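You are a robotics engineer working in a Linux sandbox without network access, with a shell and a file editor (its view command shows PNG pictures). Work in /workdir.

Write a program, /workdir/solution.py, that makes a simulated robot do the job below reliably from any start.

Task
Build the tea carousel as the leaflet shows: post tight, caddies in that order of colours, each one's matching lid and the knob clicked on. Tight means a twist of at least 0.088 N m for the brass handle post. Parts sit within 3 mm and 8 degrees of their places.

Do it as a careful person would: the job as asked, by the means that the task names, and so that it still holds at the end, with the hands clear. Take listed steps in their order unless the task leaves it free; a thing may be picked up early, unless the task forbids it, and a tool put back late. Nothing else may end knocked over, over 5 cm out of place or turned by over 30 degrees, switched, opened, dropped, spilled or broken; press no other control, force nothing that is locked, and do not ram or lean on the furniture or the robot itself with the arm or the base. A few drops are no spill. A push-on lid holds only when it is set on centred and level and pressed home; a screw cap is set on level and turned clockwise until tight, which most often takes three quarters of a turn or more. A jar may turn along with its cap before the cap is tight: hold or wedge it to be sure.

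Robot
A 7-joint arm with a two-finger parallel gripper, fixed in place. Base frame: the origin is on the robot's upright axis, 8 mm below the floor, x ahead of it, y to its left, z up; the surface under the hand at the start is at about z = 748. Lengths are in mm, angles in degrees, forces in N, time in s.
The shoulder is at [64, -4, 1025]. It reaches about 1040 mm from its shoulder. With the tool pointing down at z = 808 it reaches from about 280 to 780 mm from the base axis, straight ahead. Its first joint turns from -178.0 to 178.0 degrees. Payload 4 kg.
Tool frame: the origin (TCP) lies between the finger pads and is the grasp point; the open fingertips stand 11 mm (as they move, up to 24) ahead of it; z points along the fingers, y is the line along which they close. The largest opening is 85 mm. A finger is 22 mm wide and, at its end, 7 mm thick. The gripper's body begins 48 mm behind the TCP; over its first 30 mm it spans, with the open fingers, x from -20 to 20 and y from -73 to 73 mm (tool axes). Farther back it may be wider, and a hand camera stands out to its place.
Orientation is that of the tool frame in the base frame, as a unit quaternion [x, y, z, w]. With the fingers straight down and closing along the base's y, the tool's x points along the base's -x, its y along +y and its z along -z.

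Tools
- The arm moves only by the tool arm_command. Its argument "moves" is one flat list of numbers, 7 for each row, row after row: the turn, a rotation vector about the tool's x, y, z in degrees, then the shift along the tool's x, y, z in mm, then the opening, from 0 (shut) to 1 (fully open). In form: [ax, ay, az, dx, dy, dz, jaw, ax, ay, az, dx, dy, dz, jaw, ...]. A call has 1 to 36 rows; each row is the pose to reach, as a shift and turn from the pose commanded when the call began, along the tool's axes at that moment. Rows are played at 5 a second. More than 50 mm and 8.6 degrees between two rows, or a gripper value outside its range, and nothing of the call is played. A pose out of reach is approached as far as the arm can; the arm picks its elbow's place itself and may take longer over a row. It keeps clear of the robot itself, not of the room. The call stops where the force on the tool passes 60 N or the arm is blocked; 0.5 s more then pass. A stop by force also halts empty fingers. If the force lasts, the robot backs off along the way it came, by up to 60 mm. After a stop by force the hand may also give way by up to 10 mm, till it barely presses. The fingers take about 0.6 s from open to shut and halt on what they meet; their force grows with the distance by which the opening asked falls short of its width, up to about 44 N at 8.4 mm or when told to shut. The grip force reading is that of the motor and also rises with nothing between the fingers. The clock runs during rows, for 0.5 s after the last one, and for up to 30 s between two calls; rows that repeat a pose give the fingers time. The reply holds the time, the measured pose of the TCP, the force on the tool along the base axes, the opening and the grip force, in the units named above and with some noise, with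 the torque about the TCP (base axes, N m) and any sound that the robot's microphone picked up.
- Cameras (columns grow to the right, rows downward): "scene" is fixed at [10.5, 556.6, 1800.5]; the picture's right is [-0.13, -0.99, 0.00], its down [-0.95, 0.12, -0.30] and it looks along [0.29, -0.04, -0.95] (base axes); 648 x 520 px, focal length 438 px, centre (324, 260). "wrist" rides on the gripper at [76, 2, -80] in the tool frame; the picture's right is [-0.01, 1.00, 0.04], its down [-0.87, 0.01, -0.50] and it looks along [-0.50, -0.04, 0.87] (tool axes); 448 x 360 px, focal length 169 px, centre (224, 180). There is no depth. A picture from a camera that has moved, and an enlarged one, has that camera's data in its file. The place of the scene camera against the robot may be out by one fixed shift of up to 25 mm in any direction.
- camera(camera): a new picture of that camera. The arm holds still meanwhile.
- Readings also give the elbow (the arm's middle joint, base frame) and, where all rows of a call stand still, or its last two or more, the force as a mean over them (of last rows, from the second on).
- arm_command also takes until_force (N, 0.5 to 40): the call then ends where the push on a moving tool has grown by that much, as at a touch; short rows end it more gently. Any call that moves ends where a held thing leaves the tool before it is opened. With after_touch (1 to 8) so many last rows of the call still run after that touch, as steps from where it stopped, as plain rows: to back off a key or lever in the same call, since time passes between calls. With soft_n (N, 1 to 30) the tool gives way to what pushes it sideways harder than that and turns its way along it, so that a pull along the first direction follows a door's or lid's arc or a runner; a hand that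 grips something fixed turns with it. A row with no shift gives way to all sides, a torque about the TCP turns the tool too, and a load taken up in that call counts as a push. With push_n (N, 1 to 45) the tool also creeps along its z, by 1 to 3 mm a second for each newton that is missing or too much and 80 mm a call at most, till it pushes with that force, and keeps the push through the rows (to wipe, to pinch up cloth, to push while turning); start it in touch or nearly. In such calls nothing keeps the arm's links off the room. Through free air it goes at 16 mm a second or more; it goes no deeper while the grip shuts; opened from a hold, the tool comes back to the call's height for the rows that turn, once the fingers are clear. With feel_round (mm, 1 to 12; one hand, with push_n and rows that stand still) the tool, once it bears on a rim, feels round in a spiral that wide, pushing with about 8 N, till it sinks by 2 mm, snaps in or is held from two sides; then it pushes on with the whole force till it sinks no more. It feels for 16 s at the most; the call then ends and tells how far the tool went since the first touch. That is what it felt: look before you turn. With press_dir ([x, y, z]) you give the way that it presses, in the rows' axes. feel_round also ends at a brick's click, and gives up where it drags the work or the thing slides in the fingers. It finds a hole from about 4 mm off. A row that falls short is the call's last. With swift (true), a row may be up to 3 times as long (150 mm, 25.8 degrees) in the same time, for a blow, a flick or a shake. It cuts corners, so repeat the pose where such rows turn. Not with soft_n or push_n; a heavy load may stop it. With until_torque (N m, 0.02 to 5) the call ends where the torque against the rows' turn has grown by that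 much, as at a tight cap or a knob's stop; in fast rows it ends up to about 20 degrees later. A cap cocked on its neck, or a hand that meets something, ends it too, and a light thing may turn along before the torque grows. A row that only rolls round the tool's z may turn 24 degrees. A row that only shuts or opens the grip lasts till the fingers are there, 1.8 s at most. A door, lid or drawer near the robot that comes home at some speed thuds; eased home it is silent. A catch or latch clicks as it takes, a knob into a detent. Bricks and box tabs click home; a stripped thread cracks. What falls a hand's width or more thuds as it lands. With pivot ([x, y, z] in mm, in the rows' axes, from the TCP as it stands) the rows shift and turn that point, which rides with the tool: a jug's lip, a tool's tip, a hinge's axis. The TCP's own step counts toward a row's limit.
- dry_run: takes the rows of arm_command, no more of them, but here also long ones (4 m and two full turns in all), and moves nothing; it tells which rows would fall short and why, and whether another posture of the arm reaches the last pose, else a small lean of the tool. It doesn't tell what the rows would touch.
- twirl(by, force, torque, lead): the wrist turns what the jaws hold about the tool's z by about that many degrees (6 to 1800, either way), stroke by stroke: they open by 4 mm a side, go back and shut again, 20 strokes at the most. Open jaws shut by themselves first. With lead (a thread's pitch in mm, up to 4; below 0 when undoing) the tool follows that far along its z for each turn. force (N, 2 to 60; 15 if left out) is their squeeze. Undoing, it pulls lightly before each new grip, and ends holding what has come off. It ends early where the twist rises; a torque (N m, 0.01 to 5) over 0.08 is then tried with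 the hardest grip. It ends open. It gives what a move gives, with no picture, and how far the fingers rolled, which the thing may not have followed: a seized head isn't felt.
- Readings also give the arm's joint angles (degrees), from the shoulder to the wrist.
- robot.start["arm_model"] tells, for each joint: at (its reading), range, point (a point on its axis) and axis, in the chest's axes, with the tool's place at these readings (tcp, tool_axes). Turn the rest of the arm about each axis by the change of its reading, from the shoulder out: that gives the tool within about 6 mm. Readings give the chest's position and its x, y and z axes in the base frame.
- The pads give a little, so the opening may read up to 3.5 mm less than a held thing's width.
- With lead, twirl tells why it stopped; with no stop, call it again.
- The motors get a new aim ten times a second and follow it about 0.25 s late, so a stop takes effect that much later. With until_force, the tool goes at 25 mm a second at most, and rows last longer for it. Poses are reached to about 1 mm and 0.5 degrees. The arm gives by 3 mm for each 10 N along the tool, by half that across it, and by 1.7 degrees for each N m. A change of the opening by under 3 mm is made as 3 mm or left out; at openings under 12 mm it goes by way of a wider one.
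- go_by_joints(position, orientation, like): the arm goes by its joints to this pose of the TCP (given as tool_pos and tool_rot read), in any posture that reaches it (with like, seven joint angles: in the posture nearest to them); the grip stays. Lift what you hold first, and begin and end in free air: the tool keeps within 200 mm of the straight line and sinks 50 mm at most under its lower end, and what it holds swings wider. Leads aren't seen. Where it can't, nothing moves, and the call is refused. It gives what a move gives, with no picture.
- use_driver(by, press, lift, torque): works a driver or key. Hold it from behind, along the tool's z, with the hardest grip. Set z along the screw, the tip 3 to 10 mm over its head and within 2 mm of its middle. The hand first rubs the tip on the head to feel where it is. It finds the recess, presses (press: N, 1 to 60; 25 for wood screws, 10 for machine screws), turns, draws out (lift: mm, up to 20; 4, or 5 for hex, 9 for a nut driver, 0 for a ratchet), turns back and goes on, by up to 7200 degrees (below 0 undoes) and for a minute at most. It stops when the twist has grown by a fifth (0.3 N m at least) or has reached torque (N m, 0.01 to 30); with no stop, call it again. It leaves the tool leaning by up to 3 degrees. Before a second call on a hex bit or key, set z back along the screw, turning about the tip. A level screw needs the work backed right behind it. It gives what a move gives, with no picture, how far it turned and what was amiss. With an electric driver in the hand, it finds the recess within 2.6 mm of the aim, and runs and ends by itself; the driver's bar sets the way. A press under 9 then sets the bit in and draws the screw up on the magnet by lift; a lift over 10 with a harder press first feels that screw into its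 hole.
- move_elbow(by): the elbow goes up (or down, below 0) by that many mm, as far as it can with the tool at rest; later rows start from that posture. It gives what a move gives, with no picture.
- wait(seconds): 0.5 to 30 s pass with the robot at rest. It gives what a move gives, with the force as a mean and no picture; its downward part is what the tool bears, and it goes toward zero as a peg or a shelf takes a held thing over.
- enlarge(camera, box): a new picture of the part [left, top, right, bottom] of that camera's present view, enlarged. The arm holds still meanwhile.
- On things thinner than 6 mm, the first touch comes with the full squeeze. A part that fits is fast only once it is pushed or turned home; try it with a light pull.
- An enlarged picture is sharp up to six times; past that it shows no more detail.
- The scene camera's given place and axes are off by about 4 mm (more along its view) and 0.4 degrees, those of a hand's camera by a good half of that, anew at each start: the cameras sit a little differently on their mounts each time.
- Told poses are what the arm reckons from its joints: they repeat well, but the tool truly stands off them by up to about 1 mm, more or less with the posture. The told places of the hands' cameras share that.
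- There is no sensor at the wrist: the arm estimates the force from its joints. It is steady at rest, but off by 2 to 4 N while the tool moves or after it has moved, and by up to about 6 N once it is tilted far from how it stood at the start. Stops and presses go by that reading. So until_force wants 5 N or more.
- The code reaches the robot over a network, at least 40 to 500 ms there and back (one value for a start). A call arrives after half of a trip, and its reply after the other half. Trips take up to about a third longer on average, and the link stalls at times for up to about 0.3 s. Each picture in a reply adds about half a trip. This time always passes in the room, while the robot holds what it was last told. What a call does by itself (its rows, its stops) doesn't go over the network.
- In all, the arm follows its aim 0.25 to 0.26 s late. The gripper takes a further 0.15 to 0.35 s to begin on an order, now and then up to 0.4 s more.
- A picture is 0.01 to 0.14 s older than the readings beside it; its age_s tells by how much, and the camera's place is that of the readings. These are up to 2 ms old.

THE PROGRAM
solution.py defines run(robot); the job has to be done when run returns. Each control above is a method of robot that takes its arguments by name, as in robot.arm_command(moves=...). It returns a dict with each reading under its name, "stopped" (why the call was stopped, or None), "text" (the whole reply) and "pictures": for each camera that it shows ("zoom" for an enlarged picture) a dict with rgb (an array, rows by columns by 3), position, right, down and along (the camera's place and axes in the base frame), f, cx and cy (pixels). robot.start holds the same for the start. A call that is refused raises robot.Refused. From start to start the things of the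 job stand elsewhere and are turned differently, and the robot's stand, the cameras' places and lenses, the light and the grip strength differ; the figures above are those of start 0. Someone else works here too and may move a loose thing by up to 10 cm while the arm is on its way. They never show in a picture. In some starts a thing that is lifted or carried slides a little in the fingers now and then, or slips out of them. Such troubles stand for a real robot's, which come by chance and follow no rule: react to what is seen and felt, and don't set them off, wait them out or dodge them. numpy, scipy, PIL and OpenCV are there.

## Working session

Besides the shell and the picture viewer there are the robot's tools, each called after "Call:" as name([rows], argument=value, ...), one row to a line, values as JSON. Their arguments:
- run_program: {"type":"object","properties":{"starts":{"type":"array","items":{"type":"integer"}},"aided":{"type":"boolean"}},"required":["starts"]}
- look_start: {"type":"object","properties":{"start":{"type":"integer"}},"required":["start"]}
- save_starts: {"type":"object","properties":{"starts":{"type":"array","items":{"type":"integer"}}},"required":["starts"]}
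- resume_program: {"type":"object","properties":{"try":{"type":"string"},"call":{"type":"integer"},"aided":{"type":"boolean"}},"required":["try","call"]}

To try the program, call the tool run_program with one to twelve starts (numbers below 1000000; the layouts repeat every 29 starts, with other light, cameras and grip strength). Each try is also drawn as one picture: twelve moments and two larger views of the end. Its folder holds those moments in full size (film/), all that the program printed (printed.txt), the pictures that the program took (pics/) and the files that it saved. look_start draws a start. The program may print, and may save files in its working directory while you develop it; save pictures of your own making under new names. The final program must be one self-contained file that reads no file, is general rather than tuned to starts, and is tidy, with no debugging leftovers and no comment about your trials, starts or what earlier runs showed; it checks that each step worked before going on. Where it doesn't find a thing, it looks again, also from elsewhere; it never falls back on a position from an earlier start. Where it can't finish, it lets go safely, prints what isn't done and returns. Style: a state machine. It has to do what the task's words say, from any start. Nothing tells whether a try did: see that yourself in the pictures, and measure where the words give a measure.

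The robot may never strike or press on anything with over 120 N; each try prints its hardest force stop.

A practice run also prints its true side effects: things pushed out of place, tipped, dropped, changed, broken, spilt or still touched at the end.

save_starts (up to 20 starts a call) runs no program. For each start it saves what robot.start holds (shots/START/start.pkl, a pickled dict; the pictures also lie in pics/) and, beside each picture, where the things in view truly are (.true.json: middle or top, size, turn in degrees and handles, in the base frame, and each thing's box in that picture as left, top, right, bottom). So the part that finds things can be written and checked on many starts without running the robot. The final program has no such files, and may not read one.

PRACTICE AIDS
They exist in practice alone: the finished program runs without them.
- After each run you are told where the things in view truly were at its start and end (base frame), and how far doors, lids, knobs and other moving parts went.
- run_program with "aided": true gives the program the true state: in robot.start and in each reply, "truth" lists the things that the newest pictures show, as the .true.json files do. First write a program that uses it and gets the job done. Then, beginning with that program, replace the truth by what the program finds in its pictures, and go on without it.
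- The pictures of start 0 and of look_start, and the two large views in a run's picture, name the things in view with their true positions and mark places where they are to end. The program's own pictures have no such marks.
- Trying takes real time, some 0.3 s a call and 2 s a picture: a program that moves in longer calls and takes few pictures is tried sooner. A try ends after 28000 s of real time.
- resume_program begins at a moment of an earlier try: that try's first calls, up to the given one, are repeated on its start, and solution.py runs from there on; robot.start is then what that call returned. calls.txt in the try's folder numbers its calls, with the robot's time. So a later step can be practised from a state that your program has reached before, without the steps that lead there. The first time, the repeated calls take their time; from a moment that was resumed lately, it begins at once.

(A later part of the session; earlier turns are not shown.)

```bash
cd /workdir && cat src/a_base.py src/b_arm.py src/c_shapes.py
```

```text
"""Builds the tea carousel: a state machine that looks, grips, sets and checks part by part.

Lengths are in mm, angles in degrees, forces in N; places are in the robot's base frame.
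"""
from collections import Counter
from copy import copy
from dataclasses import dataclass, replace
from enum import Enum, auto
from functools import lru_cache, reduce
from itertools import product

import cv2
import numpy as np
from scipy import ndimage
from scipy.optimize import least_squares, linear_sum_assignment
from scipy.spatial.transform import Rotation

UP = np.array([0.0, 0.0, 1.0])


class Setback(Exception):
    """A step did not work out; the state machine may look again and repeat it."""


# ---------------------------------------------------------------- geometry

def unit(v):
    v = np.asarray(v, float)
    return v / np.maximum(np.linalg.norm(v, axis=-1, keepdims=True), 1e-12)


def length(v):
    return float(np.linalg.norm(v))


def flat(v):
    return np.array([v[0], v[1], 0.0])


def wrap(angle):
    return (angle + 180.0) % 360.0 - 180.0


def compass(angle):
    """The level unit vector(s) at this azimuth."""
    a = np.radians(angle)
    return np.stack([np.cos(a), np.sin(a), np.zeros_like(a)], -1)


def azimuth(v):
    return float(np.degrees(np.arctan2(v[1], v[0])))


def angle_between(a, b):
    return float(np.degrees(np.arccos(np.clip(unit(a) @ unit(b), -1, 1))))


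def turn(vector):
    """The rotation matrix of a rotation vector in degrees."""
    return cv2.Rodrigues(np.radians(np.asarray(vector, float)))[0]


def turn_vector(matrix):
    return Rotation.from_matrix(matrix).as_rotvec(degrees=True)


def swing(a, b):
    """The shortest rotation vector that takes direction a to direction b."""
    axis = np.cross(a, b)
    if length(axis) < 1e-9:
        axis = across(a)[0]
    return unit(axis) * angle_between(a, b)


def across(axis):
    """Two unit vectors that make a right-handed frame with this axis."""
    seed = np.array([1.0, 0, 0]) if abs(axis[2]) > 0.7 else UP
    first = unit(seed - axis * (seed @ axis))
    return first, np.cross(axis, first)


@dataclass
class Pose:
    """A frame: its origin and the matrix whose columns are its axes."""
    p: np.ndarray
    R: np.ndarray

    def outward(self, points):
        return np.asarray(points, float) @ self.R.T + self.p

    def inward(self, points):
        return (np.asarray(points, float) - self.p) @ self.R

    def __matmul__(self, other):
        return Pose(self.outward(other.p), self.R @ other.R)

    def inverse(self):
        return Pose(-self.p @ self.R, self.R.T)

    def shifted(self, by):
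        return Pose(self.p + by, self.R)

    def raised(self, by):
        return self.shifted(UP * by)

    def at_height(self, z):
        return self.raised(z - self.p[2])

    def turned(self, vector, about):
        R = turn(vector)
        return Pose(about + R @ (self.p - about), R @ self.R)


def attitude(heading, lean=(0.0, 0.0, 0.0)):
    """Tool axes: fingers down, the camera's side toward heading, then leant by a rotation vector."""
    x = compass(heading)
    return turn(lean) @ np.column_stack([x, np.cross(-UP, x), -UP])


def heading_and_lean(R):
    lean = swing(-UP, R[:, 2])
    return azimuth(turn(-lean) @ R[:, 0]), lean



def cheapest(options, surcharge):
    """Of (cost, option) pairs, the one that costs least with its surcharge, which is only reckoned where needed."""
    best = np.inf, None
    for cost, option in sorted(options, key=lambda pair: pair[0]):
        if cost >= best[0]:
            break
        cost += surcharge(option)
        if cost < best[0]:
            best = cost, option
    return best

# ---------------------------------------------------------------- the arm

FULL_OPENING = 85.0
ROW_SHIFT, ROW_TURN, MOST_ROWS = 45.0, 8.0, 36


class Arm:
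    """Moves of the tool in the base frame, and a reckoning of what the arm can reach."""

    def __init__(self, robot):
        self.robot = robot
        self.clicked = False
        self.note(robot.start)
        self.jaw = min(self.width, FULL_OPENING)
        model = robot.start["arm_model"]
        points = np.array(model["point"]) + robot.start["chest position"]
        tcp = np.array(model["tcp"]) + robot.start["chest position"]
        self.shoulder = np.array([points[0][0], points[0][1], points[1][2]])
        self.upper = length(points[3] - points[1])
        self.fore = length(points[5] - points[3])
        self.hand = length(tcp - points[5])

    def note(self, reading):
        self.reading = reading
        self.pose = Pose(np.array(reading["tool_pos"], float), Rotation.from_quat(reading["tool_rot"]).as_matrix())
        self.width = float(reading["gripper_width"])
        self.force = np.array(reading.get("mean force", reading["force"]), float)
        self.twist = float(reading["moment"][2])
        self.roll = float(reading["joint angles"][6])
        sounds = " ".join(line for line in reading.get("text", "").splitlines() if line.startswith("heard"))
        self.clicked |= "snap" in sounds or "click" in sounds

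    def call(self, control, **arguments):
        self.note(getattr(self.robot, control)(**arguments))
        return self.reading["stopped"]

    def bearing(self, point):
        return azimuth(point - self.shoulder)

    def wrist(self, pose):
        return pose.p - pose.R[:, 2] * self.hand

    def within_reach(self, pose):
        """The pose, drawn in toward the shoulder as far as the arm's length demands."""
        to_wrist = self.wrist(pose) - self.shoulder
        most = np.sqrt(max((self.upper + self.fore - 3.0) ** 2 - to_wrist[2] ** 2, 1.0))
        return pose.shifted(-unit(flat(to_wrist)) * max(0.0, length(flat(to_wrist)) - most))

    def joints(self, pose):
        """Rough joint angles for this pose with the elbow up, or None where it is too far."""
        to_wrist = self.wrist(pose) - self.shoulder
        span = length(to_wrist)
        if not abs(self.upper - self.fore) < span < self.upper + self.fore:
            return None
        out = unit(flat(to_wrist))
        side = np.array([-out[1], out[0], 0.0])
        at_shoulder = np.arccos((self.upper ** 2 + span ** 2 - self.fore ** 2) / (2 * self.upper * span))
        at_elbow = np.arccos((span ** 2 - self.upper ** 2 - self.fore ** 2) / (2 * self.upper * self.fore))
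        pitch = np.arccos(to_wrist[2] / span) - at_shoulder
        forearm = out * np.sin(pitch + at_elbow) + UP * np.cos(pitch + at_elbow)
        under = out * np.cos(pitch + at_elbow) - UP * np.sin(pitch + at_elbow)
        x, y, z = pose.R.T
        twist = np.arctan2(z @ side, z @ under)
        hinge = side * np.cos(twist) - under * np.sin(twist)
        bend = np.arccos(np.clip(z @ forearm, -1, 1))
        roll = np.arctan2(x @ hinge, -y @ hinge)
        return np.degrees([np.arctan2(out[1], out[0]), pitch, 0.0, at_elbow, -twist, bend, roll])

    def strain(self, pose):
        """0 for an easy pose, more near the arm's limits, infinite beyond them."""
        q = self.joints(pose)
        if q is None or not (13 < q[3] < 138 and 12 < q[5] < 112 and abs(q[4]) < 140 and abs(q[6]) < 153):
            return np.inf
        return (max(0, 35 - q[3]) / 15 + max(0, 30 - q[5]) / 15 + max(0, q[5] - 100) / 15
                + max(0, abs(q[4]) - 90) / 40 + max(0, abs(q[6]) - 125) / 25)

    def between(self, a, b, shift=ROW_SHIFT, spin=ROW_TURN):
        """Poses from a (left out) to b on a straight line, never rolling through the wrist's stop."""
        (head_a, lean_a), (head_b, lean_b) = heading_and_lean(a.R), heading_and_lean(b.R)
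        roll = wrap(head_b - head_a)

        def path(shares):
            return [self.within_reach(Pose(a.p + (b.p - a.p) * t,
                                           attitude(head_a + roll * t, lean_a + (lean_b - lean_a) * t)))
                    for t in shares]

        wrist = np.unwrap([q[6] for q in map(self.joints, path(np.linspace(0, 1, 13))) if q is not None], period=360)
        if len(wrist) and abs(wrist[-1]) > 180:
            roll -= 360 * np.sign(wrist[-1])
        tipped = length(lean_b - lean_a)
        rows = max(length(b.p - a.p) / shift, (np.hypot(roll, tipped) + 0.4 * min(abs(roll), tipped)) / spin)
        steps = [0.3] if rows <= 0.3 else [0.3, 0.3] if rows <= 0.6 else [0.4, *[1.0] * int(np.ceil(rows - 0.8)), 0.4]
        return path(np.cumsum(steps) / np.sum(steps))

    def move(self, *goals, shift=ROW_SHIFT, spin=ROW_TURN, opening=None, **options):
        """Goes through these poses and takes the new opening past the first; gives the reason of a stop, or None."""
        steps, last = [], self.pose
        for goal in goals:
            steps += [(pose, self.jaw) for pose in self.between(last, goal, shift, spin)]
            last, self.jaw = goal, self.jaw if opening is None else min(opening, FULL_OPENING)
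        steps += [(last, self.jaw)] * 2
        for first in range(0, len(steps), MOST_ROWS):
            moves = [float(v) for pose, jaw in steps[first:first + MOST_ROWS]
                     for v in (*turn_vector(self.pose.R.T @ pose.R), *self.pose.inward(pose.p), jaw / FULL_OPENING)]
            stopped = self.call("arm_command", moves=moves, **options)
            if stopped:
                return stopped
        return None

    def go(self, *goals, **options):
        """A move through free air, which has to arrive."""
        stopped = self.move(*goals, **options)
        if not stopped and not self.is_at(goals[-1], 1.5):
            stopped = self.move(goals[-1])
        if stopped or not self.is_at(goals[-1], 4.0):
            raise Setback(stopped or "the arm fell short of its aim")

    def is_at(self, pose, tolerance):
        return max(length(pose.p - self.pose.p), length(turn_vector(self.pose.R.T @ pose.R))) < tolerance

    def stay(self, count=2, **options):
        return self.call("arm_command", moves=[0, 0, 0, 0, 0, 0, self.jaw / FULL_OPENING] * count, **options)

    def set_jaw(self, opening):
        self.jaw = float(np.clip(opening, 0, FULL_OPENING))
        return self.stay(3)

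    def roll_by(self, angle, advance=0.0, step=22.0):
        """Rolls about the tool's own axis, clockwise as seen from the wrist, and goes along it meanwhile."""
        count = int(abs(angle) / step) + 1
        moves = [float(v) for t in np.arange(1, count + 1) / count
                 for v in (0, 0, angle * t, 0, 0, advance * t, self.jaw / FULL_OPENING)]
        return self.call("arm_command", moves=moves)

# ---------------------------------------------------------------- shapes of the parts and of the hand

class Lathe:
    """A turned shape, given by its section: corners (radius, height), anticlockwise."""

    CELL, RIM = 0.25, 12.0

    def __init__(self, *section, skin=(), faint=()):
        self.section = np.array(section, float)
        self.skin = skin    # the sides of the section that show the part's own colour
        self.faint = faint  # the corners that make no clear edge in a picture
        self.radius, self.height = self.section.max(0)
        size = (np.array([self.height + 2 * self.RIM, self.radius + self.RIM]) / self.CELL).astype(int)
        solid = np.zeros(size, np.uint8)
        cv2.fillPoly(solid, [np.round((self.section + [0, self.RIM]) / self.CELL).astype(np.int32)], 1)
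        depth = np.maximum(ndimage.distance_transform_edt(solid) - 1, 0)
        self.field = (ndimage.distance_transform_edt(1 - solid) - depth) * self.CELL

    def distance(self, points):
        """The distance of points from the surface, below 0 inside."""
        r, h = np.hypot(points[..., 0], points[..., 1]), points[..., 2]
        near_r = np.minimum(r, self.radius + self.RIM - 1)
        near_h = np.clip(h, 1 - self.RIM, self.height + self.RIM - 1)
        cell = ((near_h + self.RIM) / self.CELL + 0.5).astype(int), (near_r / self.CELL + 0.5).astype(int)
        return self.field[cell] + np.hypot(r - near_r, h - near_h)

    def sides(self):
        return zip(self.section, np.roll(self.section, -1, 0))

    def outline(self, eye, spacing):
        """Points and tangents of the creases and of the silhouette as seen from eye."""
        points, tangents = [], []
        for index, ((r, h), (r2, h2)) in enumerate(self.sides()):
            if r > 0 and index not in self.faint:
                angles = np.linspace(0, 360, int(max(12, 2 * np.pi * r / spacing)), endpoint=False)
                points.append(compass(angles) * r + UP * h)
                tangents.append(compass(angles + 90))
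            if h2 - h > 2 and r > 0:
                cosine = (r + (r - r2) / (h2 - h) * (h - eye[2])) / max(np.hypot(*eye[:2]), 1e-6)
                if abs(cosine) < 1:
                    steps = np.linspace(0.12, 0.88, int(max(2, (h2 - h) / spacing)))[:, None]
                    for out in compass(azimuth(eye) + np.degrees(np.arccos(cosine)) * np.array([1, -1])):
                        run = out * (r2 - r) + UP * (h2 - h)
                        points.append(out * r + UP * h + steps * run)
                        tangents.append(np.tile(unit(run), (len(steps), 1)))
        return np.vstack(points), np.vstack(tangents)

    def surface(self, sides):
        """Points spread over these sides of the section, and the normals there."""
        points, normals = [], []
        out = compass(np.arange(0.0, 360.0, 12.0))
        for index, (a, b) in enumerate(self.sides()):
            if index in sides:
                along = unit(b - a)
                for t in np.linspace(0.2, 0.8, int(np.clip(length(b - a) / 4, 2, 6))):
                    r, h = a + (b - a) * t
                    points.append(out * r + UP * h)
                    normals.append(out * along[1] - UP * along[0])
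        return np.vstack(points), np.vstack(normals)


# The kit's proportions. Its size is measured at each start.
SHAPES = {
    "foot": Lathe((0, 0), (70, 0), (70, 15.2), (67, 18), (5.4, 18), (5.15, 73), (3.7, 73.5), (4, 84.5), (3, 86),
                  (0, 86), skin=(3,), faint=(6, 7)),
    "bearing": Lathe((5.7, 0), (26, 0), (26, 8), (6.95, 8), (5.7, 6.8), skin=(0, 2)),
    "turntable": Lathe((5.4, 0), (92, 0), (92, 8), (15, 8), (15, 44), (5.7, 44), skin=(2,)),
    "ring": Lathe((22.6, 8), (25.7, 8), (25.7, 22), (23.8, 22), (22.6, 20.6), faint=(0, 1)),
    "post": Lathe((5.3, 0), (14, 0), (14, 15), (12, 15), (9, 23), (9, 70), (4, 70), (4, 79), (3, 80), (0, 80),
                  (0, 14.5), (4.3, 14.5), (4.3, 1.1), skin=(1, 4), faint=(4,)),
    "knob": Lathe((5, 0), (13, 0), (13, 10.5), (17, 16), (17, 25), (11, 31), (0, 31), (0, 11), (5, 11),
                  skin=(1, 3, 4, 5)),
    "caddy": Lathe((0, 0), (22, 0), (22.2, 23.7), (22.2, 40), (22, 50), (20.5, 50), (20.5, 60), (19.5, 60),
                   (19.5, 54), (0, 54), skin=(0, 1, 3), faint=(8,)),
    "lid": Lathe((21, 0), (23, 0), (23, 13.5), (21, 15.5), (0, 15.5), (0, 11), (21, 11), skin=(1, 3, 5)),
}
SHAPES["plate"] = SHAPES["turntable"]  # the turntable without its rings
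RING_CIRCLE = 62.0

# Colours of faces turned up, as shares of the marble's white; LIGHTS is what other faces keep of them.
PAINTS = {"red": (0.85, 0.29, 0.29), "yellow": (1.10, 0.94, 0.30), "green": (0.29, 0.69, 0.44),
          "blue": (0.28, 0.48, 0.87), "white": (1.10, 1.12, 1.14), "black": (0.30, 0.31, 0.33)}
TIN_PAINTS = {"red": (0.78, 0.29, 0.24), "yellow": (0.98, 0.78, 0.24), "green": (0.35, 0.53, 0.33),
              "blue": (0.33, 0.42, 0.68), "white": (1.00, 1.00, 0.96), "black": (0.29, 0.26, 0.20)}
MATERIALS = {"foot": (1.0, 1.0, 1.0), "bearing": (0.60, 0.73, 0.84), "turntable": (0.39, 0.30, 0.25),
             "post": (0.62, 0.53, 0.16), "knob": (0.39, 0.30, 0.25)}
LIGHTS = np.array([(1.15, 1.15, 1.15), (0.95, 0.95, 0.95), (0.75, 0.75, 0.75), (0.82, 0.77, 0.72), (0.65, 0.57, 0.50),
                   (0.55, 0.53, 0.50)])


@dataclass(eq=False)
class Part:
    """One part of the kit. Its frame has its origin in the middle of its underside and z along its axis."""
    kind: str
    pose: Pose
    size: float
    colour: str = ""
    quality: float = 0.0  # how well a picture bears out this pose, from 0 to 1
    outline_seen: float = 0.0  # the length of the edges on which that rests
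    shade: tuple = None  # its colour as that picture shows it

    @property
    def name(self):
        return f"{self.colour} {self.kind}".strip()

    @property
    def shape(self):
        return SHAPES[self.kind]

    @property
    def axis(self):
        return self.pose.R[:, 2]

    @property
    def tilt(self):
        return angle_between(self.axis, UP)

    @property
    def radius(self):
        return self.shape.radius * self.size

    @property
    def height(self):
        return self.shape.height * self.size

    @property
    def extent(self):
        return float(np.hypot(self.radius, self.height / 2))

    @property
    def middle(self):
        return self.on_axis(self.shape.height / 2)

    @property
    def top(self):
        return self.on_axis(self.shape.height)

    @property
    def lowest(self):
        r, h = self.shape.section.T * self.size
        return float(self.pose.p[2] + np.min(h * self.axis[2] - r * np.hypot(*self.axis[:2])))

    def on_axis(self, height):
        return self.pose.p + self.axis * height * self.size

    def hull(self):
        """Points spread over the part's outside."""
        circles = [origin + compass(np.arange(0.0, 360.0, 20.0 if r < 40 else 6.0)) * r + UP * h
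                   for shape, origin in self.pieces() for r, h in shape.section if r > 0]
        return self.pose.outward(np.vstack(circles) * self.size)

    def at(self, pose):
        return replace(self, pose=pose)

    def flipped(self):
        return self.at(self.pose.turned(across(self.axis)[0] * 180, self.middle))

    def resting(self, axis, place):
        """The part with this axis, its middle over place and its lowest point at place's height."""
        part = self.at(Pose(np.zeros(3), turn(swing(self.axis, axis)) @ self.pose.R))
        return part.at(part.pose.shifted(place - flat(part.middle) - UP * part.lowest))

    def pieces(self):
        """The turned shapes that make up the part, each with its origin in the part's unscaled frame."""
        yield self.shape, np.zeros(3)
        if self.kind == "turntable":
            for out in compass(np.arange(6) * 60.0):
                yield SHAPES["ring"], out * RING_CIRCLE

    def distance(self, points):
        own = self.pose.inward(points) / self.size
        return np.min([shape.distance(own - origin) for shape, origin in self.pieces()], 0) * self.size

    def hides(self, points, eye):
        """Which points lie behind this part as seen from eye."""
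        ways = unit(eye - points)
        nearest = np.sum((self.middle - points) * ways, 1)
        miss = np.linalg.norm(points + ways * np.maximum(nearest, 0)[:, None] - self.middle, axis=1)
        hidden = np.zeros(len(points), bool)
        live = np.flatnonzero(miss < self.extent + 1)
        gone = np.maximum(nearest - self.extent, 0.8)
        for step in range(40):
            if not len(live):
                break
            gap = self.distance(points[live] + ways[live] * gone[live, None])
            hidden[live[gap < -0.3]] = True
            gone[live] += np.maximum(gap + 0.6, 0.6 + 0.15 * step)
            live = live[(gap >= -0.3) & (gone[live] < nearest[live] + self.extent)]
        return hidden

    def outline(self, view, others=(), spacing=2.0):
        """Points and tangents of the edges that this view shows."""
        eye = self.pose.inward(view.pose.p) / self.size
        found = [(origin, *shape.outline(eye - origin, spacing)) for shape, origin in self.pieces()]
        points = self.pose.outward(np.vstack([origin + p for origin, p, _ in found]) * self.size)
        tangents = np.vstack([t for _, _, t in found]) @ self.pose.R.T
        seen = np.abs(np.sum(unit(points - view.pose.p) * tangents, 1)) < 0.97
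        seen[seen] = view.shows(points[seen], (self, *others))
        return points[seen], tangents[seen]

    def skin(self, view, others=(), sides=None):
        """Points of the coloured surface that this view shows."""
        points, normals = self.shape.surface(sides or self.shape.skin)
        points, normals = self.pose.outward(points * self.size), normals @ self.pose.R.T
        points = points[np.sum(unit(view.pose.p - points) * normals, 1) > 0.12]
        return points[view.shows(points, (self, *others))]


def fingertip(opening):
    """How far the fingertips stand ahead of the TCP; they swing on 57 mm links."""
    return float(np.sqrt(57.15 ** 2 - (opening / 2 - 5.8) ** 2) - 32.8)


def hand_boxes(opening):
    """The hand as boxes (low corner, high corner) in the tool frame; the first two are the pads."""
    y, tip = opening / 2, fingertip(opening)
    finger = [((-11, y, tip - 38), (11, y + 7, tip)),
              ((-8, y + 7, tip - 42), (8, y + 13, tip - 7)),
              ((-15, y + 1, tip - 55), (15, y + 15, tip - 38)),
              ((-18, y + 1, -70), (18, y + 32, tip - 46)),
              ((-18, 0, -97), (18, min(74, y + 58), -58))]
    boxes = []
    for low, high in finger:
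        boxes += [(low, high), ((low[0], -high[1], low[2]), (high[0], -low[1], high[2]))]
    boxes += [((-20, -y - 10, -100), (20, y + 10, -49)),
              ((-38, -38, -310), (38, 38, -100)),
              ((-62, -20, -122), (-30, 20, -85)),
              ((64, -15, -120), (102, 15, -82)),
              ((35, -52, -172), (82, 52, -140))]
    return np.array(boxes, float)


@dataclass
class HandShadow:
    """The fingers as something that hides points from the wrist camera."""
    pose: Pose
    opening: float
    margin: float

    def hides(self, points, eye):
        boxes = hand_boxes(self.opening)[:11]
        start = self.pose.inward(eye)
        ways = (self.pose.inward(points) - start)[:, None] + 1e-9
        a, b = (boxes[:, 0] - self.margin - start) / ways, (boxes[:, 1] + self.margin - start) / ways
        enter, leave = np.minimum(a, b).max(2), np.maximum(a, b).min(2)
        return np.any((enter < leave) & (enter < 1) & (leave > 0), 1)
```

```bash
cd /workdir && cat src/d_view.py src/d_zfind.py
```

```text
# ---------------------------------------------------------------- pictures

def sample(image, pixels):
    """The image's values at these (column, row) places."""
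    grid = np.asarray(pixels, np.float32).reshape(-1, 2)
    count = len(grid)
    padded = np.zeros((-(-max(count, 1) // 1024) * 1024, 2), np.float32)
    padded[:count] = grid
    values = cv2.remap(image, padded.reshape(-1, 1024, 2), None, cv2.INTER_LINEAR, borderMode=cv2.BORDER_REPLICATE)
    return values.reshape(-1, *image.shape[2:])[:count].reshape(*np.shape(pixels)[:-1], *image.shape[2:])


class View:
    """A picture with its pinhole camera, whose axes are right, down and along."""

    def __init__(self, rgb, pose, focal, centre, white=None):
        self.rgb, self.pose, self.focal, self.centre = np.asarray(rgb, np.float32), pose, focal, np.array(centre)
        self.blinds = ()
        pixels = self.rgb[::4, ::4].reshape(-1, 3)
        palest = pixels[pixels.min(1) >= np.percentile(pixels.min(1), 92)]
        self.white = np.median(palest, 0) if white is None else white
        self.span = np.array(self.rgb.shape[1::-1])
        log = np.log(cv2.GaussianBlur(self.rgb, (0, 0), 0.7) + 25.0)
        self.tones = cv2.transform(log, np.array([[0.35, 0.45, 0.2], [1.0, -1.0, 0.0], [0.35, 0.35, -0.7]]))
        smooth = cv2.blur(self.tones, (1, 5))[::4]
        rise = np.linalg.norm(smooth[:, 2:] - smooth[:, :-2], axis=2) / 2
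        self.grain = max(0.003, 2.8 * float(np.percentile(rise[rise > 0] if rise.any() else rise, 25)))

    @classmethod
    def of(cls, picture, white=None):
        axes = np.column_stack([picture["right"], picture["down"], picture["along"]])
        pose = Pose(np.array(picture["position"], float), Rotation.from_matrix(axes).as_matrix())
        return cls(picture["rgb"], pose, picture["f"], (picture["cx"] - 0.5, picture["cy"] - 0.5), white)

    def project(self, points):
        own = self.pose.inward(points)
        return own[..., :2] / np.maximum(own[..., 2:], 1e-3) * self.focal + self.centre

    def covers(self, points, border=3):
        pixels = self.project(points)
        return np.all((pixels > border) & (pixels < self.span - 1 - border), -1)

    def shows(self, points, things):
        """Which points are in the picture and not behind these things."""
        seen = self.covers(points)
        for thing in (*things, *self.blinds):
            seen[seen] = ~thing.hides(points[seen], self.pose.p)
        return seen

    def rays(self, pixels):
        level = (np.asarray(pixels, float) - self.centre) / self.focal
        return np.concatenate([level, np.ones_like(level[..., :1])], -1) @ self.pose.R.T

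    def ground(self, pixels, z):
        rays = self.rays(pixels)
        return self.pose.p + rays * (z - self.pose.p[2]) / np.minimum(rays[..., 2:], -1e-3)

    def box_round(self, points):
        """The box to enlarge so that it shows these points, six times at the most."""
        pixels = np.clip(self.project(points), 0, self.span)
        low, high = pixels.min(0), pixels.max(0)
        half = self.span / 2 * np.clip(np.max((high - low) / self.span), 1 / 6, 1)
        middle = np.clip((low + high) / 2, half, self.span - half)
        return [float(v) for v in (*(middle - half), *(middle + half))]

    def pixel_size(self, point):
        return float(self.pose.inward(point)[2] / self.focal)

    def colours(self, points):
        return sample(self.rgb, self.project(points)) / self.white

    def normals(self, points, tangents):
        along = unit(self.project(points + 0.1 * tangents) - self.project(points))
        return np.column_stack([-along[:, 1], along[:, 0]])

    def edges_near(self, pixels, normals, reach, most=8):
        """For each pixel, the offsets along its normal of the clearest edges that run its way, and their weights."""
        offsets = np.arange(-reach - 2, reach + 3.0)
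        along = np.column_stack([normals[:, 1], -normals[:, 0]])
        lines = pixels[:, None] + offsets[:, None] * normals[:, None]
        strips = np.array([sample(self.tones, lines + along[:, None] * t) for t in (-2.4, -1.2, 0, 1.2, 2.4)])
        mean = strips.mean(0)
        rise = np.linalg.norm(mean[:, 2:] - mean[:, :-2], axis=2) / 2
        askew = np.linalg.norm(strips[4] - strips[0], axis=2)[:, 2:-2] / 4.8
        left, mid, right = rise[:, :-2], rise[:, 1:-1], rise[:, 2:]
        weight = np.clip((mid - self.grain) / (mid + self.grain), 0, 1) * (mid > left) * (mid >= right)
        weight *= np.clip(1.6 - 2.0 * askew / (mid + 1e-6), 0, 1)
        place = offsets[2:-2] + 0.5 * (left - right) / np.minimum(left - 2 * mid + right, -1e-9) * (weight > 0)
        best = np.argsort(-weight, 1)[:, :most]
        return np.take_along_axis(place, best, 1), np.take_along_axis(weight, best, 1)


class Trace:
    """A part's expected edges in a view, with the picture's edges near them."""

    def __init__(self, part, view, others, reach, pivot):
        self.view = view
        self.pixel = view.pixel_size(part.middle)
        self.spacing = max(part.extent / 22, 3 * self.pixel)
        self.points, tangents = part.outline(view, others, self.spacing)
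        if len(self.points) < 12:
            raise Setback(f"the {part.name} is out of sight")
        self.pixels, self.normals = view.project(self.points), view.normals(self.points, tangents)
        self.offsets, self.weights = view.edges_near(self.pixels, self.normals, int(reach / self.pixel) + 3)
        by_shift = np.column_stack([np.sum((view.project(self.points + 0.01 * e) - self.pixels) * self.normals, 1)
                                    for e in np.eye(3)]) / 0.01
        self.slopes = np.hstack([by_shift, np.radians(np.cross(self.points - pivot, by_shift))])

    def agreement(self, changes, blur):
        """For changes of pose (shift, turn), how well each picture edge lies on its expected edge."""
        misses = self.offsets - (changes @ self.slopes.T)[..., None]
        return self.weights * np.maximum(0, 1 - (misses / (2.2 * max(0.7, blur / self.pixel))) ** 2) ** 2

    def pairs(self, change, blur):
        """The offset and weight of the best picture edge for each expected edge."""
        agreement = self.agreement(change, blur)
        best = np.arange(len(agreement)), agreement.argmax(1)
        return self.offsets[best], agreement[best]


def fit(part, views, shift, lean, spin=0.0, others=()):
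    """The part moved so that its edges lie on those of the views.

    shift (one value or three), lean and spin tell how unsure its pose is beforehand.
    """
    spread = np.maximum([*np.broadcast_to(shift, 3), lean, lean, spin if part.tilt < 40 else lean], 1e-4)
    chance = np.random.default_rng(0)
    moved = np.zeros(6)
    doubt = float(spread[:3].max() + np.radians(spread[3:].max()) * part.extent * 0.7)
    for share in (1.0, 0.4, 0.12, 0.0):
        traces = [Trace(part, view, others, 2.2 * share * doubt + 0.5, part.middle) for view in views]
        change, blur = np.zeros(6), 0.25 * share * doubt
        if share * doubt > 0.3:
            cloud = chance.normal(size=(300, 6)) * spread * max(share, 0.3)
            cloud[0] = 0
            for _ in range(5):
                merit = np.mean([t.agreement(cloud, blur).max(2).mean(1) for t in traces], 0)
                merit -= 0.002 * np.sum(((cloud + moved) / spread) ** 2, 1)
                elite = cloud[np.argsort(-merit)[:24]]
                mixes = chance.normal(size=(200, len(elite))) / np.sqrt(len(elite))
                cloud = np.vstack([elite, elite[chance.integers(8, size=200)] + 0.7 * mixes @ (elite - elite.mean(0))])
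                blur *= 0.75
            change = cloud[0]
        for _ in range(6):
            matrix, pull = np.diag(4 / spread ** 2), -4 * moved / spread ** 2
            for trace in traces:
                offsets, weights = trace.pairs(change, blur)
                matrix = matrix + trace.slopes.T @ (trace.slopes * weights[:, None])
                pull = pull + trace.slopes.T @ (offsets * weights)
            change, blur = np.linalg.solve(matrix, pull), blur * 0.8
        moved += change
        part = part.at(part.pose.turned(change[3:], part.middle).shifted(change[:3]))
        part.quality = float(np.mean([t.pairs(change, 0.15)[1].mean() for t in traces]))
        part.outline_seen = sum(len(t.points) * t.spacing for t in traces)
    return part


def stitch(whole, tiles, times):
    """One large picture from enlarged tiles, each brought to the exposure of the whole picture."""
    rough = cv2.resize(np.asarray(whole["rgb"], np.float32), None, fx=times, fy=times)
    large = dict(whole, rgb=rough.copy(), f=whole["f"] * times, cx=whole["cx"] * times, cy=whole["cy"] * times)
    for tile in tiles:
        k = large["f"] / tile["f"]
        onto = np.array([[k, 0, large["cx"] - 0.5 - k * (tile["cx"] - 0.5)],
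                         [0, k, large["cy"] - 0.5 - k * (tile["cy"] - 0.5)]])
        rgb, span = np.asarray(tile["rgb"], np.float32), rough.shape[1::-1]
        inside = cv2.warpAffine(np.ones(rgb.shape[:2], np.uint8), onto, span, flags=cv2.INTER_NEAREST) > 0
        fine = cv2.warpAffine(rgb, onto, span, borderMode=cv2.BORDER_REPLICATE)[inside]
        for channel in range(3):
            ranked = [np.sort(values[::7, channel]) + 1 for values in (fine, rough[inside])]
            fine[:, channel] *= np.average(ranked[1] / ranked[0], weights=ranked[0] ** 2 * (ranked[0] < 240) + 1e-6)
        large["rgb"][inside] = fine
    return large


# ---------------------------------------------------------------- finding parts in a picture

def tint(colours):
    """Lightness and two hues, scaled so that 1 is a usual difference between pictures of one paint."""
    return np.log(np.asarray(colours) + 0.06) @ np.array([[1.1, 6.0, 3.0], [1.4, -6.0, 3.0], [0.6, 0.0, -6.0]])


def mismatch(colours, paints):
    """How far colours are from the nearest of these paints, be it lit or shaded."""
    tints, miss = tint(colours), np.inf
    for paint, light in product(paints, LIGHTS):
        model = tint(paint * light)
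        richer = unit(model * [0, 1, 1]) * (length(model[1:]) > 3)
        miss = np.minimum(miss, np.sum((tints - model) ** 2, -1) - 0.85 * np.maximum((tints - model) @ richer, 0) ** 2)
    return np.sqrt(miss)


def likeness(colours, paints):
    """How well (0 to 1) colours pass for one of these paints."""
    return np.exp(-mismatch(colours, paints) ** 2 / 4.0)


def grid(middle, reach, step):
    """Level places round middle, as rows (y) by columns (x)."""
    x, y = np.meshgrid(*[np.arange(-reach, reach + step / 2, step)] * 2)
    return middle + np.dstack([x, y, np.zeros_like(x)])


def silhouettes(view, things, places):
    """Which places of a grid lie within the outlines of these things, as the view shows them."""
    mask = np.zeros(places.shape[:2], np.uint8)
    corner, step = places[0, 0], places[0, 1, 0] - places[0, 0, 0]
    for thing in things:
        cells = (view.ground(view.project(thing.hull()), corner[2]) - corner)[:, :2] / step
        if np.abs(cells).max() < 5000:
            cv2.fillConvexPoly(mask, cv2.convexHull(np.round(cells).astype(np.int32)), 1)
    return mask > 0


def postures(part, tilts):
    """The part at the origin in each way that it may rest at these tilts."""
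    if part.kind == "turntable":
        return [part.at(Pose(np.zeros(3), turn(UP * yaw))) for yaw in np.arange(0.0, 60.0, 5.0)]
    counts = [max(1, round((60 if part.kind == "post" else 30) * np.sin(np.radians(tilt)))) for tilt in tilts]
    return [part.resting(turn(hinge * tilt) @ UP, np.zeros(3))
            for tilt, count in zip(tilts, counts) for hinge in compass(np.arange(count) * 360.0 / count)]


def overlap(a, b):
    """Whether two loose parts could not both be where they are said to be."""
    for one, other in ((a, b), (b, a)):
        x, y, z = one.pose.inward(other.middle + 0.6 * (other.hull() - other.middle)).T
        if np.any((np.hypot(x, y) < one.radius) & (z > -4) & (z < one.height + 4)):
            return True
    return False


def painted(part, view, others=()):
    """The part with the colour that it shows best, and how well (0 to 1); no colour where too little of it shows."""
    colours, paints = view.colours(part.skin(view, others)), paints_of(part.kind)
    if len(colours) < 14:
        return replace(part, colour=""), 0.5 if part.kind == "caddy" else 0.0
    shade = np.median(colours, 0)
    colour = min(paints, key=lambda name: mismatch(shade, [paints[name]]))
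    return replace(part, colour=colour, shade=tuple(shade)), float(likeness(colours, [paints[colour]]).mean())


def paints_of(kind):
    return {"caddy": TIN_PAINTS, "lid": PAINTS}.get(kind) or {"": MATERIALS[kind]}


class Search:
    """Tries a part at many places of the bench and tells where the picture's edges and colours agree with it."""

    STEP = 2.0

    def __init__(self, view, middle, reach, screens=()):
        self.view, self.level, self.range = view, middle[2], length(view.pose.p - middle)
        dx, dy = (cv2.Sobel(view.tones, cv2.CV_32F, *order) / 8 for order in ((1, 0), (0, 1)))
        strokes = np.dstack([np.sum(dx * dx - dy * dy, 2), np.sum(2 * dx * dy, 2)])
        rise = np.sqrt(np.linalg.norm(strokes, axis=2)) + 1e-6
        sharp = np.maximum(rise - cv2.GaussianBlur(rise, (0, 0), 2.0) - 0.3 * view.grain, 0)
        strokes *= (sharp / (sharp + view.grain) / rise ** 2)[..., None]
        blur = max(1.0, 1.2 / view.pixel_size(middle))
        self.strokes = cv2.GaussianBlur(strokes, (0, 0), blur) * (blur + 0.3)
        self.places = grid(middle, reach, self.STEP)
        self.open = view.covers(self.places) & (np.linalg.norm(self.places - middle, axis=2) < reach)
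        self.open &= ~silhouettes(view, screens, self.places + UP * 15)
        self.busy = np.linalg.norm(sample(self.strokes, view.project(self.places + UP * 20)), axis=2)

    def merit(self, model, wanted):
        """How well the picture's edges follow the model's at each wanted place."""
        merit = np.zeros(wanted.shape)
        side = int(np.clip(3 * self.range / min(model.height, 60), 25, 150) / self.STEP)
        for row, column in product(range(0, len(wanted), side), repeat=2):
            patch = np.s_[row:row + side, column:column + side]
            places = self.places[patch][wanted[patch]]
            if len(places):
                there = model.at(model.pose.shifted(places.mean(0)))
                points, tangents = there.outline(self.view, spacing=max(4.0, model.extent / 6))
                nx, ny = self.view.normals(points, tangents).T
                found = sample(self.strokes, self.view.project(points + (places - places.mean(0))[:, None]))
                along = found[..., 0] @ (nx * nx - ny * ny) + found[..., 1] @ (2 * nx * ny)
                merit[patch][wanted[patch]] = along / (len(points) + 15)
        return merit

    def coloured(self, model, like):
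        """For each place, the share of the model's footprint that has the wanted colour."""
        half = int(model.extent / self.STEP) + 1
        footprint = np.zeros((2 * half + 1, 2 * half + 1), np.float32)
        cv2.fillConvexPoly(footprint, cv2.convexHull((0.85 * model.hull()[:, :2] / self.STEP + half + 0.5).astype(np.int32)), 1)
        return cv2.filter2D(like, -1, footprint / footprint.sum())

    def guesses(self, models, paints, known=()):
        """Rough poses in which these models (one part at one tilt) may be seen in one of these named paints."""
        first = models[0]
        tops = self.places + UP * 1.5 * first.middle[2]
        wanted = self.open & ~silhouettes(self.view, known, tops)
        if first.kind == "caddy" and first.tilt < 30:
            shares = [np.full(wanted.shape, 0.6)] * len(models)
        else:
            like = likeness(self.view.colours(tops), paints.values()) * wanted
            shares = [self.coloured(model, like) for model in models]
        wanted &= cv2.blur(self.busy, (int(2.4 * first.extent / self.STEP),) * 2) > 0.07
        if first.kind == "turntable":
            rim = self.merit(replace(first, kind="plate"), wanted & (shares[0] > 0.3))
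            wanted = rim > 0.7 * rim.max()
        merits = np.array([self.merit(model, wanted & (share > 0.22)) * np.minimum(share + 0.4, 1.0)
                           for model, share in zip(models, shares)], np.float32)
        best = merits.max(0)
        peaks = np.argwhere((best > 0.08) & (best == ndimage.maximum_filter(best, int(first.extent / self.STEP))))
        found = []
        for row, column in sorted(peaks, key=lambda peak: -best[tuple(peak)])[:60]:
            model = models[merits[:, row, column].argmax()]
            part = model.at(model.pose.shifted(self.places[row, column]))
            if not any(overlap(part, other) for other in known):
                part, match = painted(part, self.view, known)
                shown = self.view.shows(part.hull()[::5], known).mean()
                unwanted = part.colour not in ("", *paints)
                part.quality = float(best[row, column] * (match / (1 + unwanted) + 0.3) * (shown + 0.2))
                found.append(part)
        return sorted(found, key=lambda part: -part.quality)
```

```bash
cd /workdir && cat src/e_eye.py src/f_leaflet.py src/g_bench.py
```

```text
class HandCamera:
    """Close pictures from the wrist camera, with its measured mounting error taken out."""

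    def __init__(self, arm):
        self.arm = arm
        self.plain = View.of(arm.robot.camera(camera="wrist")["pictures"]["wrist"])
        self.told = Pose(arm.pose.inward(self.plain.pose.p), arm.pose.R.T @ self.plain.pose.R)
        self.error = np.zeros(6)
        self.white = None

    def place(self, tool, error=None):
        error = self.error if error is None else error
        return Pose(tool.outward(self.told.p + error[:3]), tool.R @ turn(error[3:]) @ self.told.R)

    def foresee(self, tool, opening):
        """What the camera would cover from this pose of the tool (a view with no new picture)."""
        view = copy(self.plain)
        view.pose, view.blinds = self.place(tool), (HandShadow(tool, opening, 1.5),)
        return view

    def picture(self, points, margin):
        """A picture enlarged round these points."""
        whole = self.foresee(self.arm.pose, self.arm.width)
        around = np.reshape(points, (-1, 1, 3)) + margin * np.vstack([np.eye(3), -np.eye(3)]) @ whole.pose.R.T
        box = whole.box_round(around.reshape(-1, 3))
        view = View.of(self.arm.robot.enlarge(camera="wrist", box=box)["pictures"]["zoom"], self.white)
        view.pose, view.blinds = whole.pose, whole.blinds
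        return view

    def calibrate(self, shots):
        """Finds the mounting error and the kit's size from (tool pose, view, fitted part) of one level part at rest.

        Gives the part, and how far the views still disagree.
        """
        matches = []
        for tool, view, part in shots:
            trace = Trace(part, view, (), 1.0, part.middle)
            offsets, weights = trace.pairs(np.zeros(6), 0.2)
            level = (trace.points - part.pose.p) @ turn(swing(part.axis, UP)).T / part.size
            matches.append((tool, copy(view), level, trace.pixels + trace.normals * offsets[:, None], trace.normals,
                            np.sqrt(weights / max(weights.sum(), 1.0)) * trace.pixel))

        def misses(x):
            found = []
            for tool, view, level, pixels, normals, weights in matches:
                view.pose = self.place(tool, x[:6])
                points = x[6:9] + level @ turn([*x[10:], 0]).T * x[9]
                found.append(np.sum((view.project(points) - pixels) * normals, 1) * weights)
            return np.concatenate(found)

        def with_prior(x):
            return np.concatenate([misses(x) / 0.06, x[:3] / 3.0, x[3:6] / 0.6, [(x[9] - 1) / 0.1], x[10:] / 0.1])

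        part = shots[-1][2]
        x = least_squares(with_prior, [*self.error, *part.pose.p, part.size, 0, 0], x_scale="jac").x
        self.error = x[:6]
        return replace(part, pose=Pose(x[6:9], np.eye(3)), size=float(x[9])), length(misses(x)) / np.sqrt(len(shots))



# ---------------------------------------------------------------- the leaflet and other things on the bench

INKS = {"red": (0.64, 0.18, 0.18), "yellow": (0.85, 0.68, 0.17), "green": (0.20, 0.46, 0.27),
        "blue": (0.18, 0.31, 0.58), "white": (0.86, 0.85, 0.81), "black": (0.17, 0.17, 0.18),
        "wood": (0.29, 0.19, 0.15)}
DOT_CIRCLE = 23.5


@dataclass
class Leaflet:
    """The sheet on its stand. Its frame: x along the lower edge to the reader's right, y up the sheet."""
    pose: Pose
    width: float
    name = "leaflet"

    @property
    def height(self):
        return 0.72 * self.width

    def hull(self):
        return self.pose.outward([(x, y, 0) for x in (0, self.width) for y in (0, self.height)])

    def distance(self, points):
        own = self.pose.inward(points)
        outside = np.maximum([0, -20, -150] - own, own - [self.width, self.height, 0])
        return np.linalg.norm(np.maximum(outside, 0), axis=-1) + np.minimum(outside.max(-1), 0)

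    @classmethod
    def find(cls, view, middle, bearing):
        """Looks beyond middle, a place on the bench top, for the sheet's lower edge, and then for its slope."""
        def is_paper(points):
            colours = view.colours(points)
            return (colours.min(-1) > 0.6) & (colours.min(-1) > 0.82 * colours.max(-1))

        places = grid(middle, 560, 1.5)
        paper = cv2.morphologyEx(np.uint8(is_paper(places) & view.covers(places)), cv2.MORPH_CLOSE, np.ones((5, 5)))
        rims = [c[:, 0] for c in cv2.findContours(paper, cv2.RETR_EXTERNAL, cv2.CHAIN_APPROX_NONE)[0]
                if cv2.contourArea(c) > 12000]
        if not rims:
            return None
        rim = places[tuple(np.vstack(rims).T[::-1])]
        rim = rim[view.covers(rim, 12)] - middle
        lines = []
        for away in compass(bearing + np.arange(-75, 75, 0.5)):
            facing = rim[~is_paper(middle + rim - 5 * away) & (np.linalg.norm(rim, axis=1) < 400)]
            votes = np.convolve(np.histogram(facing @ away, np.arange(70, 380))[0], np.ones(3), "same")
            lines.append((votes.max(), 70.5 + votes.argmax(), away))
        votes, offset, away = max(lines, key=lambda line: line[0])
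        right = np.cross(away, UP)
        along = np.arange(-500.0, 500.0)
        strip = middle + away * (offset + 4) + along[:, None] * right
        runs, _ = ndimage.label(ndimage.binary_closing(ndimage.binary_opening(is_paper(strip), np.ones(9)), np.ones(70)))
        if votes < 80 or not runs.any():
            return None
        start, end = along[runs == np.bincount(runs)[1:].argmax() + 1][[0, -1]]

        def sloped(angle):
            rising = turn(right * angle) @ away
            axes = np.column_stack([right, rising, np.cross(right, rising)])
            return cls(Pose(middle + away * offset + right * start, axes), end - start)

        def side_contrast(sheet):
            sides = [(4, 1), (-4, -1), (sheet.width - 4, 1), (sheet.width + 4, -1)]
            return sum(sign * is_paper(sheet.pose.outward([(x, y, 0) for y in range(10, 220, 3)])).sum()
                       for x, sign in sides)

        slopes = np.arange(40.0, 90.0)
        contrast = ndimage.gaussian_filter1d([float(side_contrast(sloped(angle))) for angle in slopes], 2.0)
        return sloped(slopes[contrast.argmax()])

    def read(self, view):
        """The six colours of the view from above, clockwise from the first one to be set; None where unclear."""
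        x, y = np.meshgrid(np.arange(0.0, self.width), np.arange(0.0, self.height))
        points = self.pose.outward(np.dstack([x, y, np.zeros_like(x)]))
        colours, covered = view.colours(points), view.covers(points)
        if covered.sum() < 5000:
            return None
        colours /= np.percentile(colours[covered], 70, axis=0)
        inks = np.dstack([likeness(colours, [ink]) * covered for ink in INKS.values()]) ** 0.5
        inks = cv2.blur(inks * (inks == inks.max(2, keepdims=True)), (9, 9))
        offsets = np.round(DOT_CIRCLE * compass(120.0 - 60.0 * np.arange(6))[:, :2]).astype(int)
        dots = np.array([np.roll(inks[..., :6], -offset, (1, 0)) for offset in offsets])
        merit = dots.max(0).sum(2) + dots.max(3).sum(0) + 3 * inks[..., 6]
        row, column = np.unravel_index(merit.argmax(), merit.shape)
        matches = dots[:, row, column]
        places, paints = linear_sum_assignment(-matches)
        if np.sort(matches[places, paints])[1] < 0.3:
            return None
        return [list(INKS)[paint] for paint in paints]


class Clutter:
    """Whatever else stands out from the wood in a view: taken as blocks, the larger the taller."""
    name = "clutter"
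    STEP = 2.0

    def __init__(self, view, middle, explained):
        places = grid(middle, 620, self.STEP)
        self.corner = places[0, 0]
        hue, saturation, value = cv2.split(cv2.cvtColor(np.float32(view.colours(places)), cv2.COLOR_RGB2HSV))
        pale, dyed = (saturation < 0.14) & (value > 0.5), (saturation > 0.35) & (hue > 90) & (hue < 330) & (value > 0.2)
        known = ndimage.binary_dilation(silhouettes(view, explained, places), iterations=3)
        mask = ndimage.binary_opening((pale | dyed) & view.covers(places) & ~known, np.ones((2, 2)))
        blobs, _ = ndimage.label(ndimage.binary_fill_holes(ndimage.binary_closing(mask, iterations=2)))
        areas = np.bincount(blobs.ravel()) * self.STEP ** 2
        areas[0] = 0
        self.layers = [(ndimage.distance_transform_edt(areas[blobs] < least).astype(np.float32) * self.STEP, top)
                       for least, top in ((150, 25.0), (3000, 55.0)) if areas.max() >= least]

    def distance(self, points):
        own = points - self.corner
        gaps = [np.hypot(sample(plan, own[..., :2] / self.STEP), np.maximum(own[..., 2] - top, 0))
                for plan, top in self.layers]
        return reduce(np.minimum, gaps, np.full(own.shape[:-1], 500.0))


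# ---------------------------------------------------------------- what is known of the bench

TOLD_LEVEL = 748.0
BOARD_THICKNESS = 9.0


@lru_cache(maxsize=None)
def hand_points(opening):
    """Points spread over the hand's outside, in the tool frame."""
    clouds = []
    for low, high in hand_boxes(opening):
        step = np.clip(np.max(high - low) / 8, 4.5, 12.0)
        points = np.array(list(product(*[np.linspace(a, b, int((b - a) / step) + 2) for a, b in zip(low, high)])))
        points = points[np.any(np.isclose(points, low) | np.isclose(points, high), 1)]
        if high[2] - low[2] > 150:  # the wrist is round
            points[:, :2] *= np.minimum(1, high[0] / (np.hypot(*points[:, :2].T) + 1e-6))[:, None]
        clouds.append(points)
    return np.vstack(clouds)


class Bench:
    """Where things are, as last seen, and how much room they leave."""

    NEAR = 30.0

    def __init__(self):
        self.level = TOLD_LEVEL  # of the board on which the foot stands; measured before anything is touched
        self.parts = {}
        self.mounted = ["foot"]
        self.leaflet = None
        self.clutter = None
        self.board = np.zeros((0, 3))  # places known to lie on the board
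        self.blocked = []  # places where something unseen was felt

    def add(self, part):
        self.parts[part.name] = part

    def others(self, *names):
        return [part for name, part in self.parts.items() if name not in names]

    def loose(self):
        return self.others(*self.mounted)

    def clashes(self, part):
        """Whether the part cannot be there, for the others that are."""
        fixed = [other for other in self.others() if other.name in self.mounted]
        return (any(overlap(part, other) for other in self.loose())
                or any(other.distance(part.hull()).min() < -3.5 for other in fixed))

    def missing(self, kind):
        """The colours, with their paints, in which no part of this kind is known."""
        return {colour: paint for colour, paint in paints_of(kind).items()
                if f"{colour} {kind}".strip() not in self.parts}

    def admit(self, new):
        """Notes a part that was found, and shares out the colours anew: each occurs once in each kind."""
        if not self.missing(new.kind) or self.clashes(new):
            return
        old = [part for part in self.loose() if part.kind == new.kind and part.shade]
        paints, colours = paints_of(new.kind), [part.colour for part in old] + list(self.missing(new.kind))
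        costs = np.array([[mismatch(part.shade, [paints[colour]]) - mismatch(part.shade, paints.values())
                           for colour in colours] for part in (*old, new)])
        chosen = linear_sum_assignment(costs)
        if costs[chosen].max() < 1.5:
            for part in old:
                del self.parts[part.name]
            for part, index in zip((*old, new), chosen[1]):
                self.add(replace(part, colour=colours[index]))
            self.note_board(new)

    def around(self, part):
        """The parts that may hide some of this one."""
        return [other for other in self.others(part.name)
                if length(flat(other.middle - part.middle)) < other.extent + part.extent + 70]

    def note_board(self, part):
        if part.tilt < 4 and abs(part.pose.p[2] - self.level) < 0.4 * BOARD_THICKNESS:
            reach = {"foot": 0.9, "turntable": 0.6}.get(part.kind, 0.0) * part.radius
            self.board = np.vstack([self.board, part.pose.p + compass(np.arange(8) * 45.0) * reach])

    def gaps(self, points, but=()):
        """The least distance of these points from each thing that is near them."""
        gaps = [self.leaflet.distance(points).min() - 2.0] if self.leaflet else []
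        for part in self.others(*but):
            offsets = points - part.middle
            near = points[np.einsum("ij,ij->i", offsets, offsets) < (part.extent + self.NEAR) ** 2]
            if len(near):
                gaps.append(part.distance(near).min())
        return np.array([gap for gap in gaps if gap < self.NEAR] + [self.NEAR])

    def crowding(self, tool, opening, but=()):
        """0 where the hand has much room to come down to this pose, infinite where it would touch something."""
        points = tool.outward(hand_points(round(opening)))
        low = points[points[:, 2] < self.level + 190]
        gaps = self.gaps(np.vstack([points, low[::2] + UP * 12, low[1::2] + UP * 30]), but)
        if gaps.min() < 1.0:
            return np.inf
        if self.clutter and len(low):
            gaps = np.append(gaps, np.clip(self.clutter.distance(low).min(), 2.5, self.NEAR))
        return float(np.sum(6 / gaps - 6 / self.NEAR))

    def free_spots(self, part, shoulder, site):
        """Places on the board where the part can wait, clear of the carousel's site; the best come first."""
        places = grid(flat(site) + UP * self.level, 400, 8).reshape(-1, 3)
        board = cv2.convexHull(np.float32(self.board[:, :2]))
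        places = places[[cv2.pointPolygonTest(board, (x, y), True) > 6 for x, y, _ in places]]
        things = [thing for thing in (*self.others(part.name), self.leaflet, self.clutter) if thing]
        room = np.linalg.norm((places - site)[:, :2], axis=1) - SHAPES["turntable"].radius * part.size - 4
        room = reduce(np.minimum, [thing.distance(places + UP * 4) for thing in things], room) - part.extent
        merit = np.minimum(room, 40) - 0.3 * np.maximum(np.linalg.norm((places - shoulder)[:, :2], axis=1) - 660, 0)
        spots = []
        for index in np.argsort(-merit):
            if len(spots) == 6:
                break
            if room[index] > -6 and all(length(flat(places[index] - spot)) > 35 for spot in spots + self.blocked):
                spots.append(places[index])
        return spots


@dataclass
class Joint:
    """How a part sits on the one below it: at this height of that one, after sliding on for this length."""
    base: str
    height: float
    entry: float
    proud: float = 0.0  # how much higher it rests until it is screwed or pressed home


JOINTS = {"bearing": Joint("foot", 18.0, 68.0), "turntable": Joint("foot", 27.0, 59.0),
          "post": Joint("turntable", 45.5, 13.5, 2.2), "knob": Joint("post", 70.0, 10.0, 1.5),
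          "caddy": Joint("turntable", 8.0, 14.0), "lid": Joint("caddy", 50.0, 10.0, 1.5)}


def kind_of(name):
    return name.split()[-1]


class Carousel:
    """The leaflet's steps, and the places of the parts that are mounted or next to be."""

    def __init__(self, bench, colours):
        self.bench, self.colours = bench, colours
        self.steps = ["bearing", "turntable", "post", "knob",
                      *(f"{colour} {kind}" for kind in ("caddy", "lid") for colour in colours)]
        self.mounted = bench.mounted

    @property
    def anchor(self):
        """The part by which the whole is followed in pictures."""
        return self.bench.parts["turntable" if "turntable" in self.mounted else "foot"]

    def base(self, name):
        kind = kind_of(name)
        return self.bench.parts[name.replace("lid", "caddy") if kind == "lid" else JOINTS[kind].base]

    def seat(self, name, base=None):
        """The named part in its place."""
        base, (colour, _, kind) = base or self.base(name), name.rpartition(" ")
        place = Pose(UP * JOINTS[kind].height * base.size, np.eye(3))
        if kind == "caddy":
            place = place.shifted([RING_CIRCLE * base.size, 0, 0]).turned(-UP * 60 * self.colours.index(colour), 0)
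        return Part(kind, base.pose @ place, base.size, colour)

    def follow(self, anchor):
        """Moves all that is mounted along with the anchor."""
        anchor = anchor.at(Pose(anchor.pose.p, turn(swing(anchor.axis, UP)) @ anchor.pose.R))
        self.bench.add(anchor)
        if anchor.kind == "turntable":
            self.bench.add(Part("foot", anchor.pose.raised(-JOINTS["turntable"].height * anchor.size), anchor.size))
        for name in self.mounted[1:]:
            if name != "turntable":
                self.bench.add(self.seat(name))

    def spin(self, angle):
        self.follow(self.anchor.at(self.anchor.pose.turned(UP * angle, self.anchor.pose.p)))

    def riders(self):
        return [self.bench.parts[name] for name in self.mounted if kind_of(name) in ("caddy", "lid")]
```

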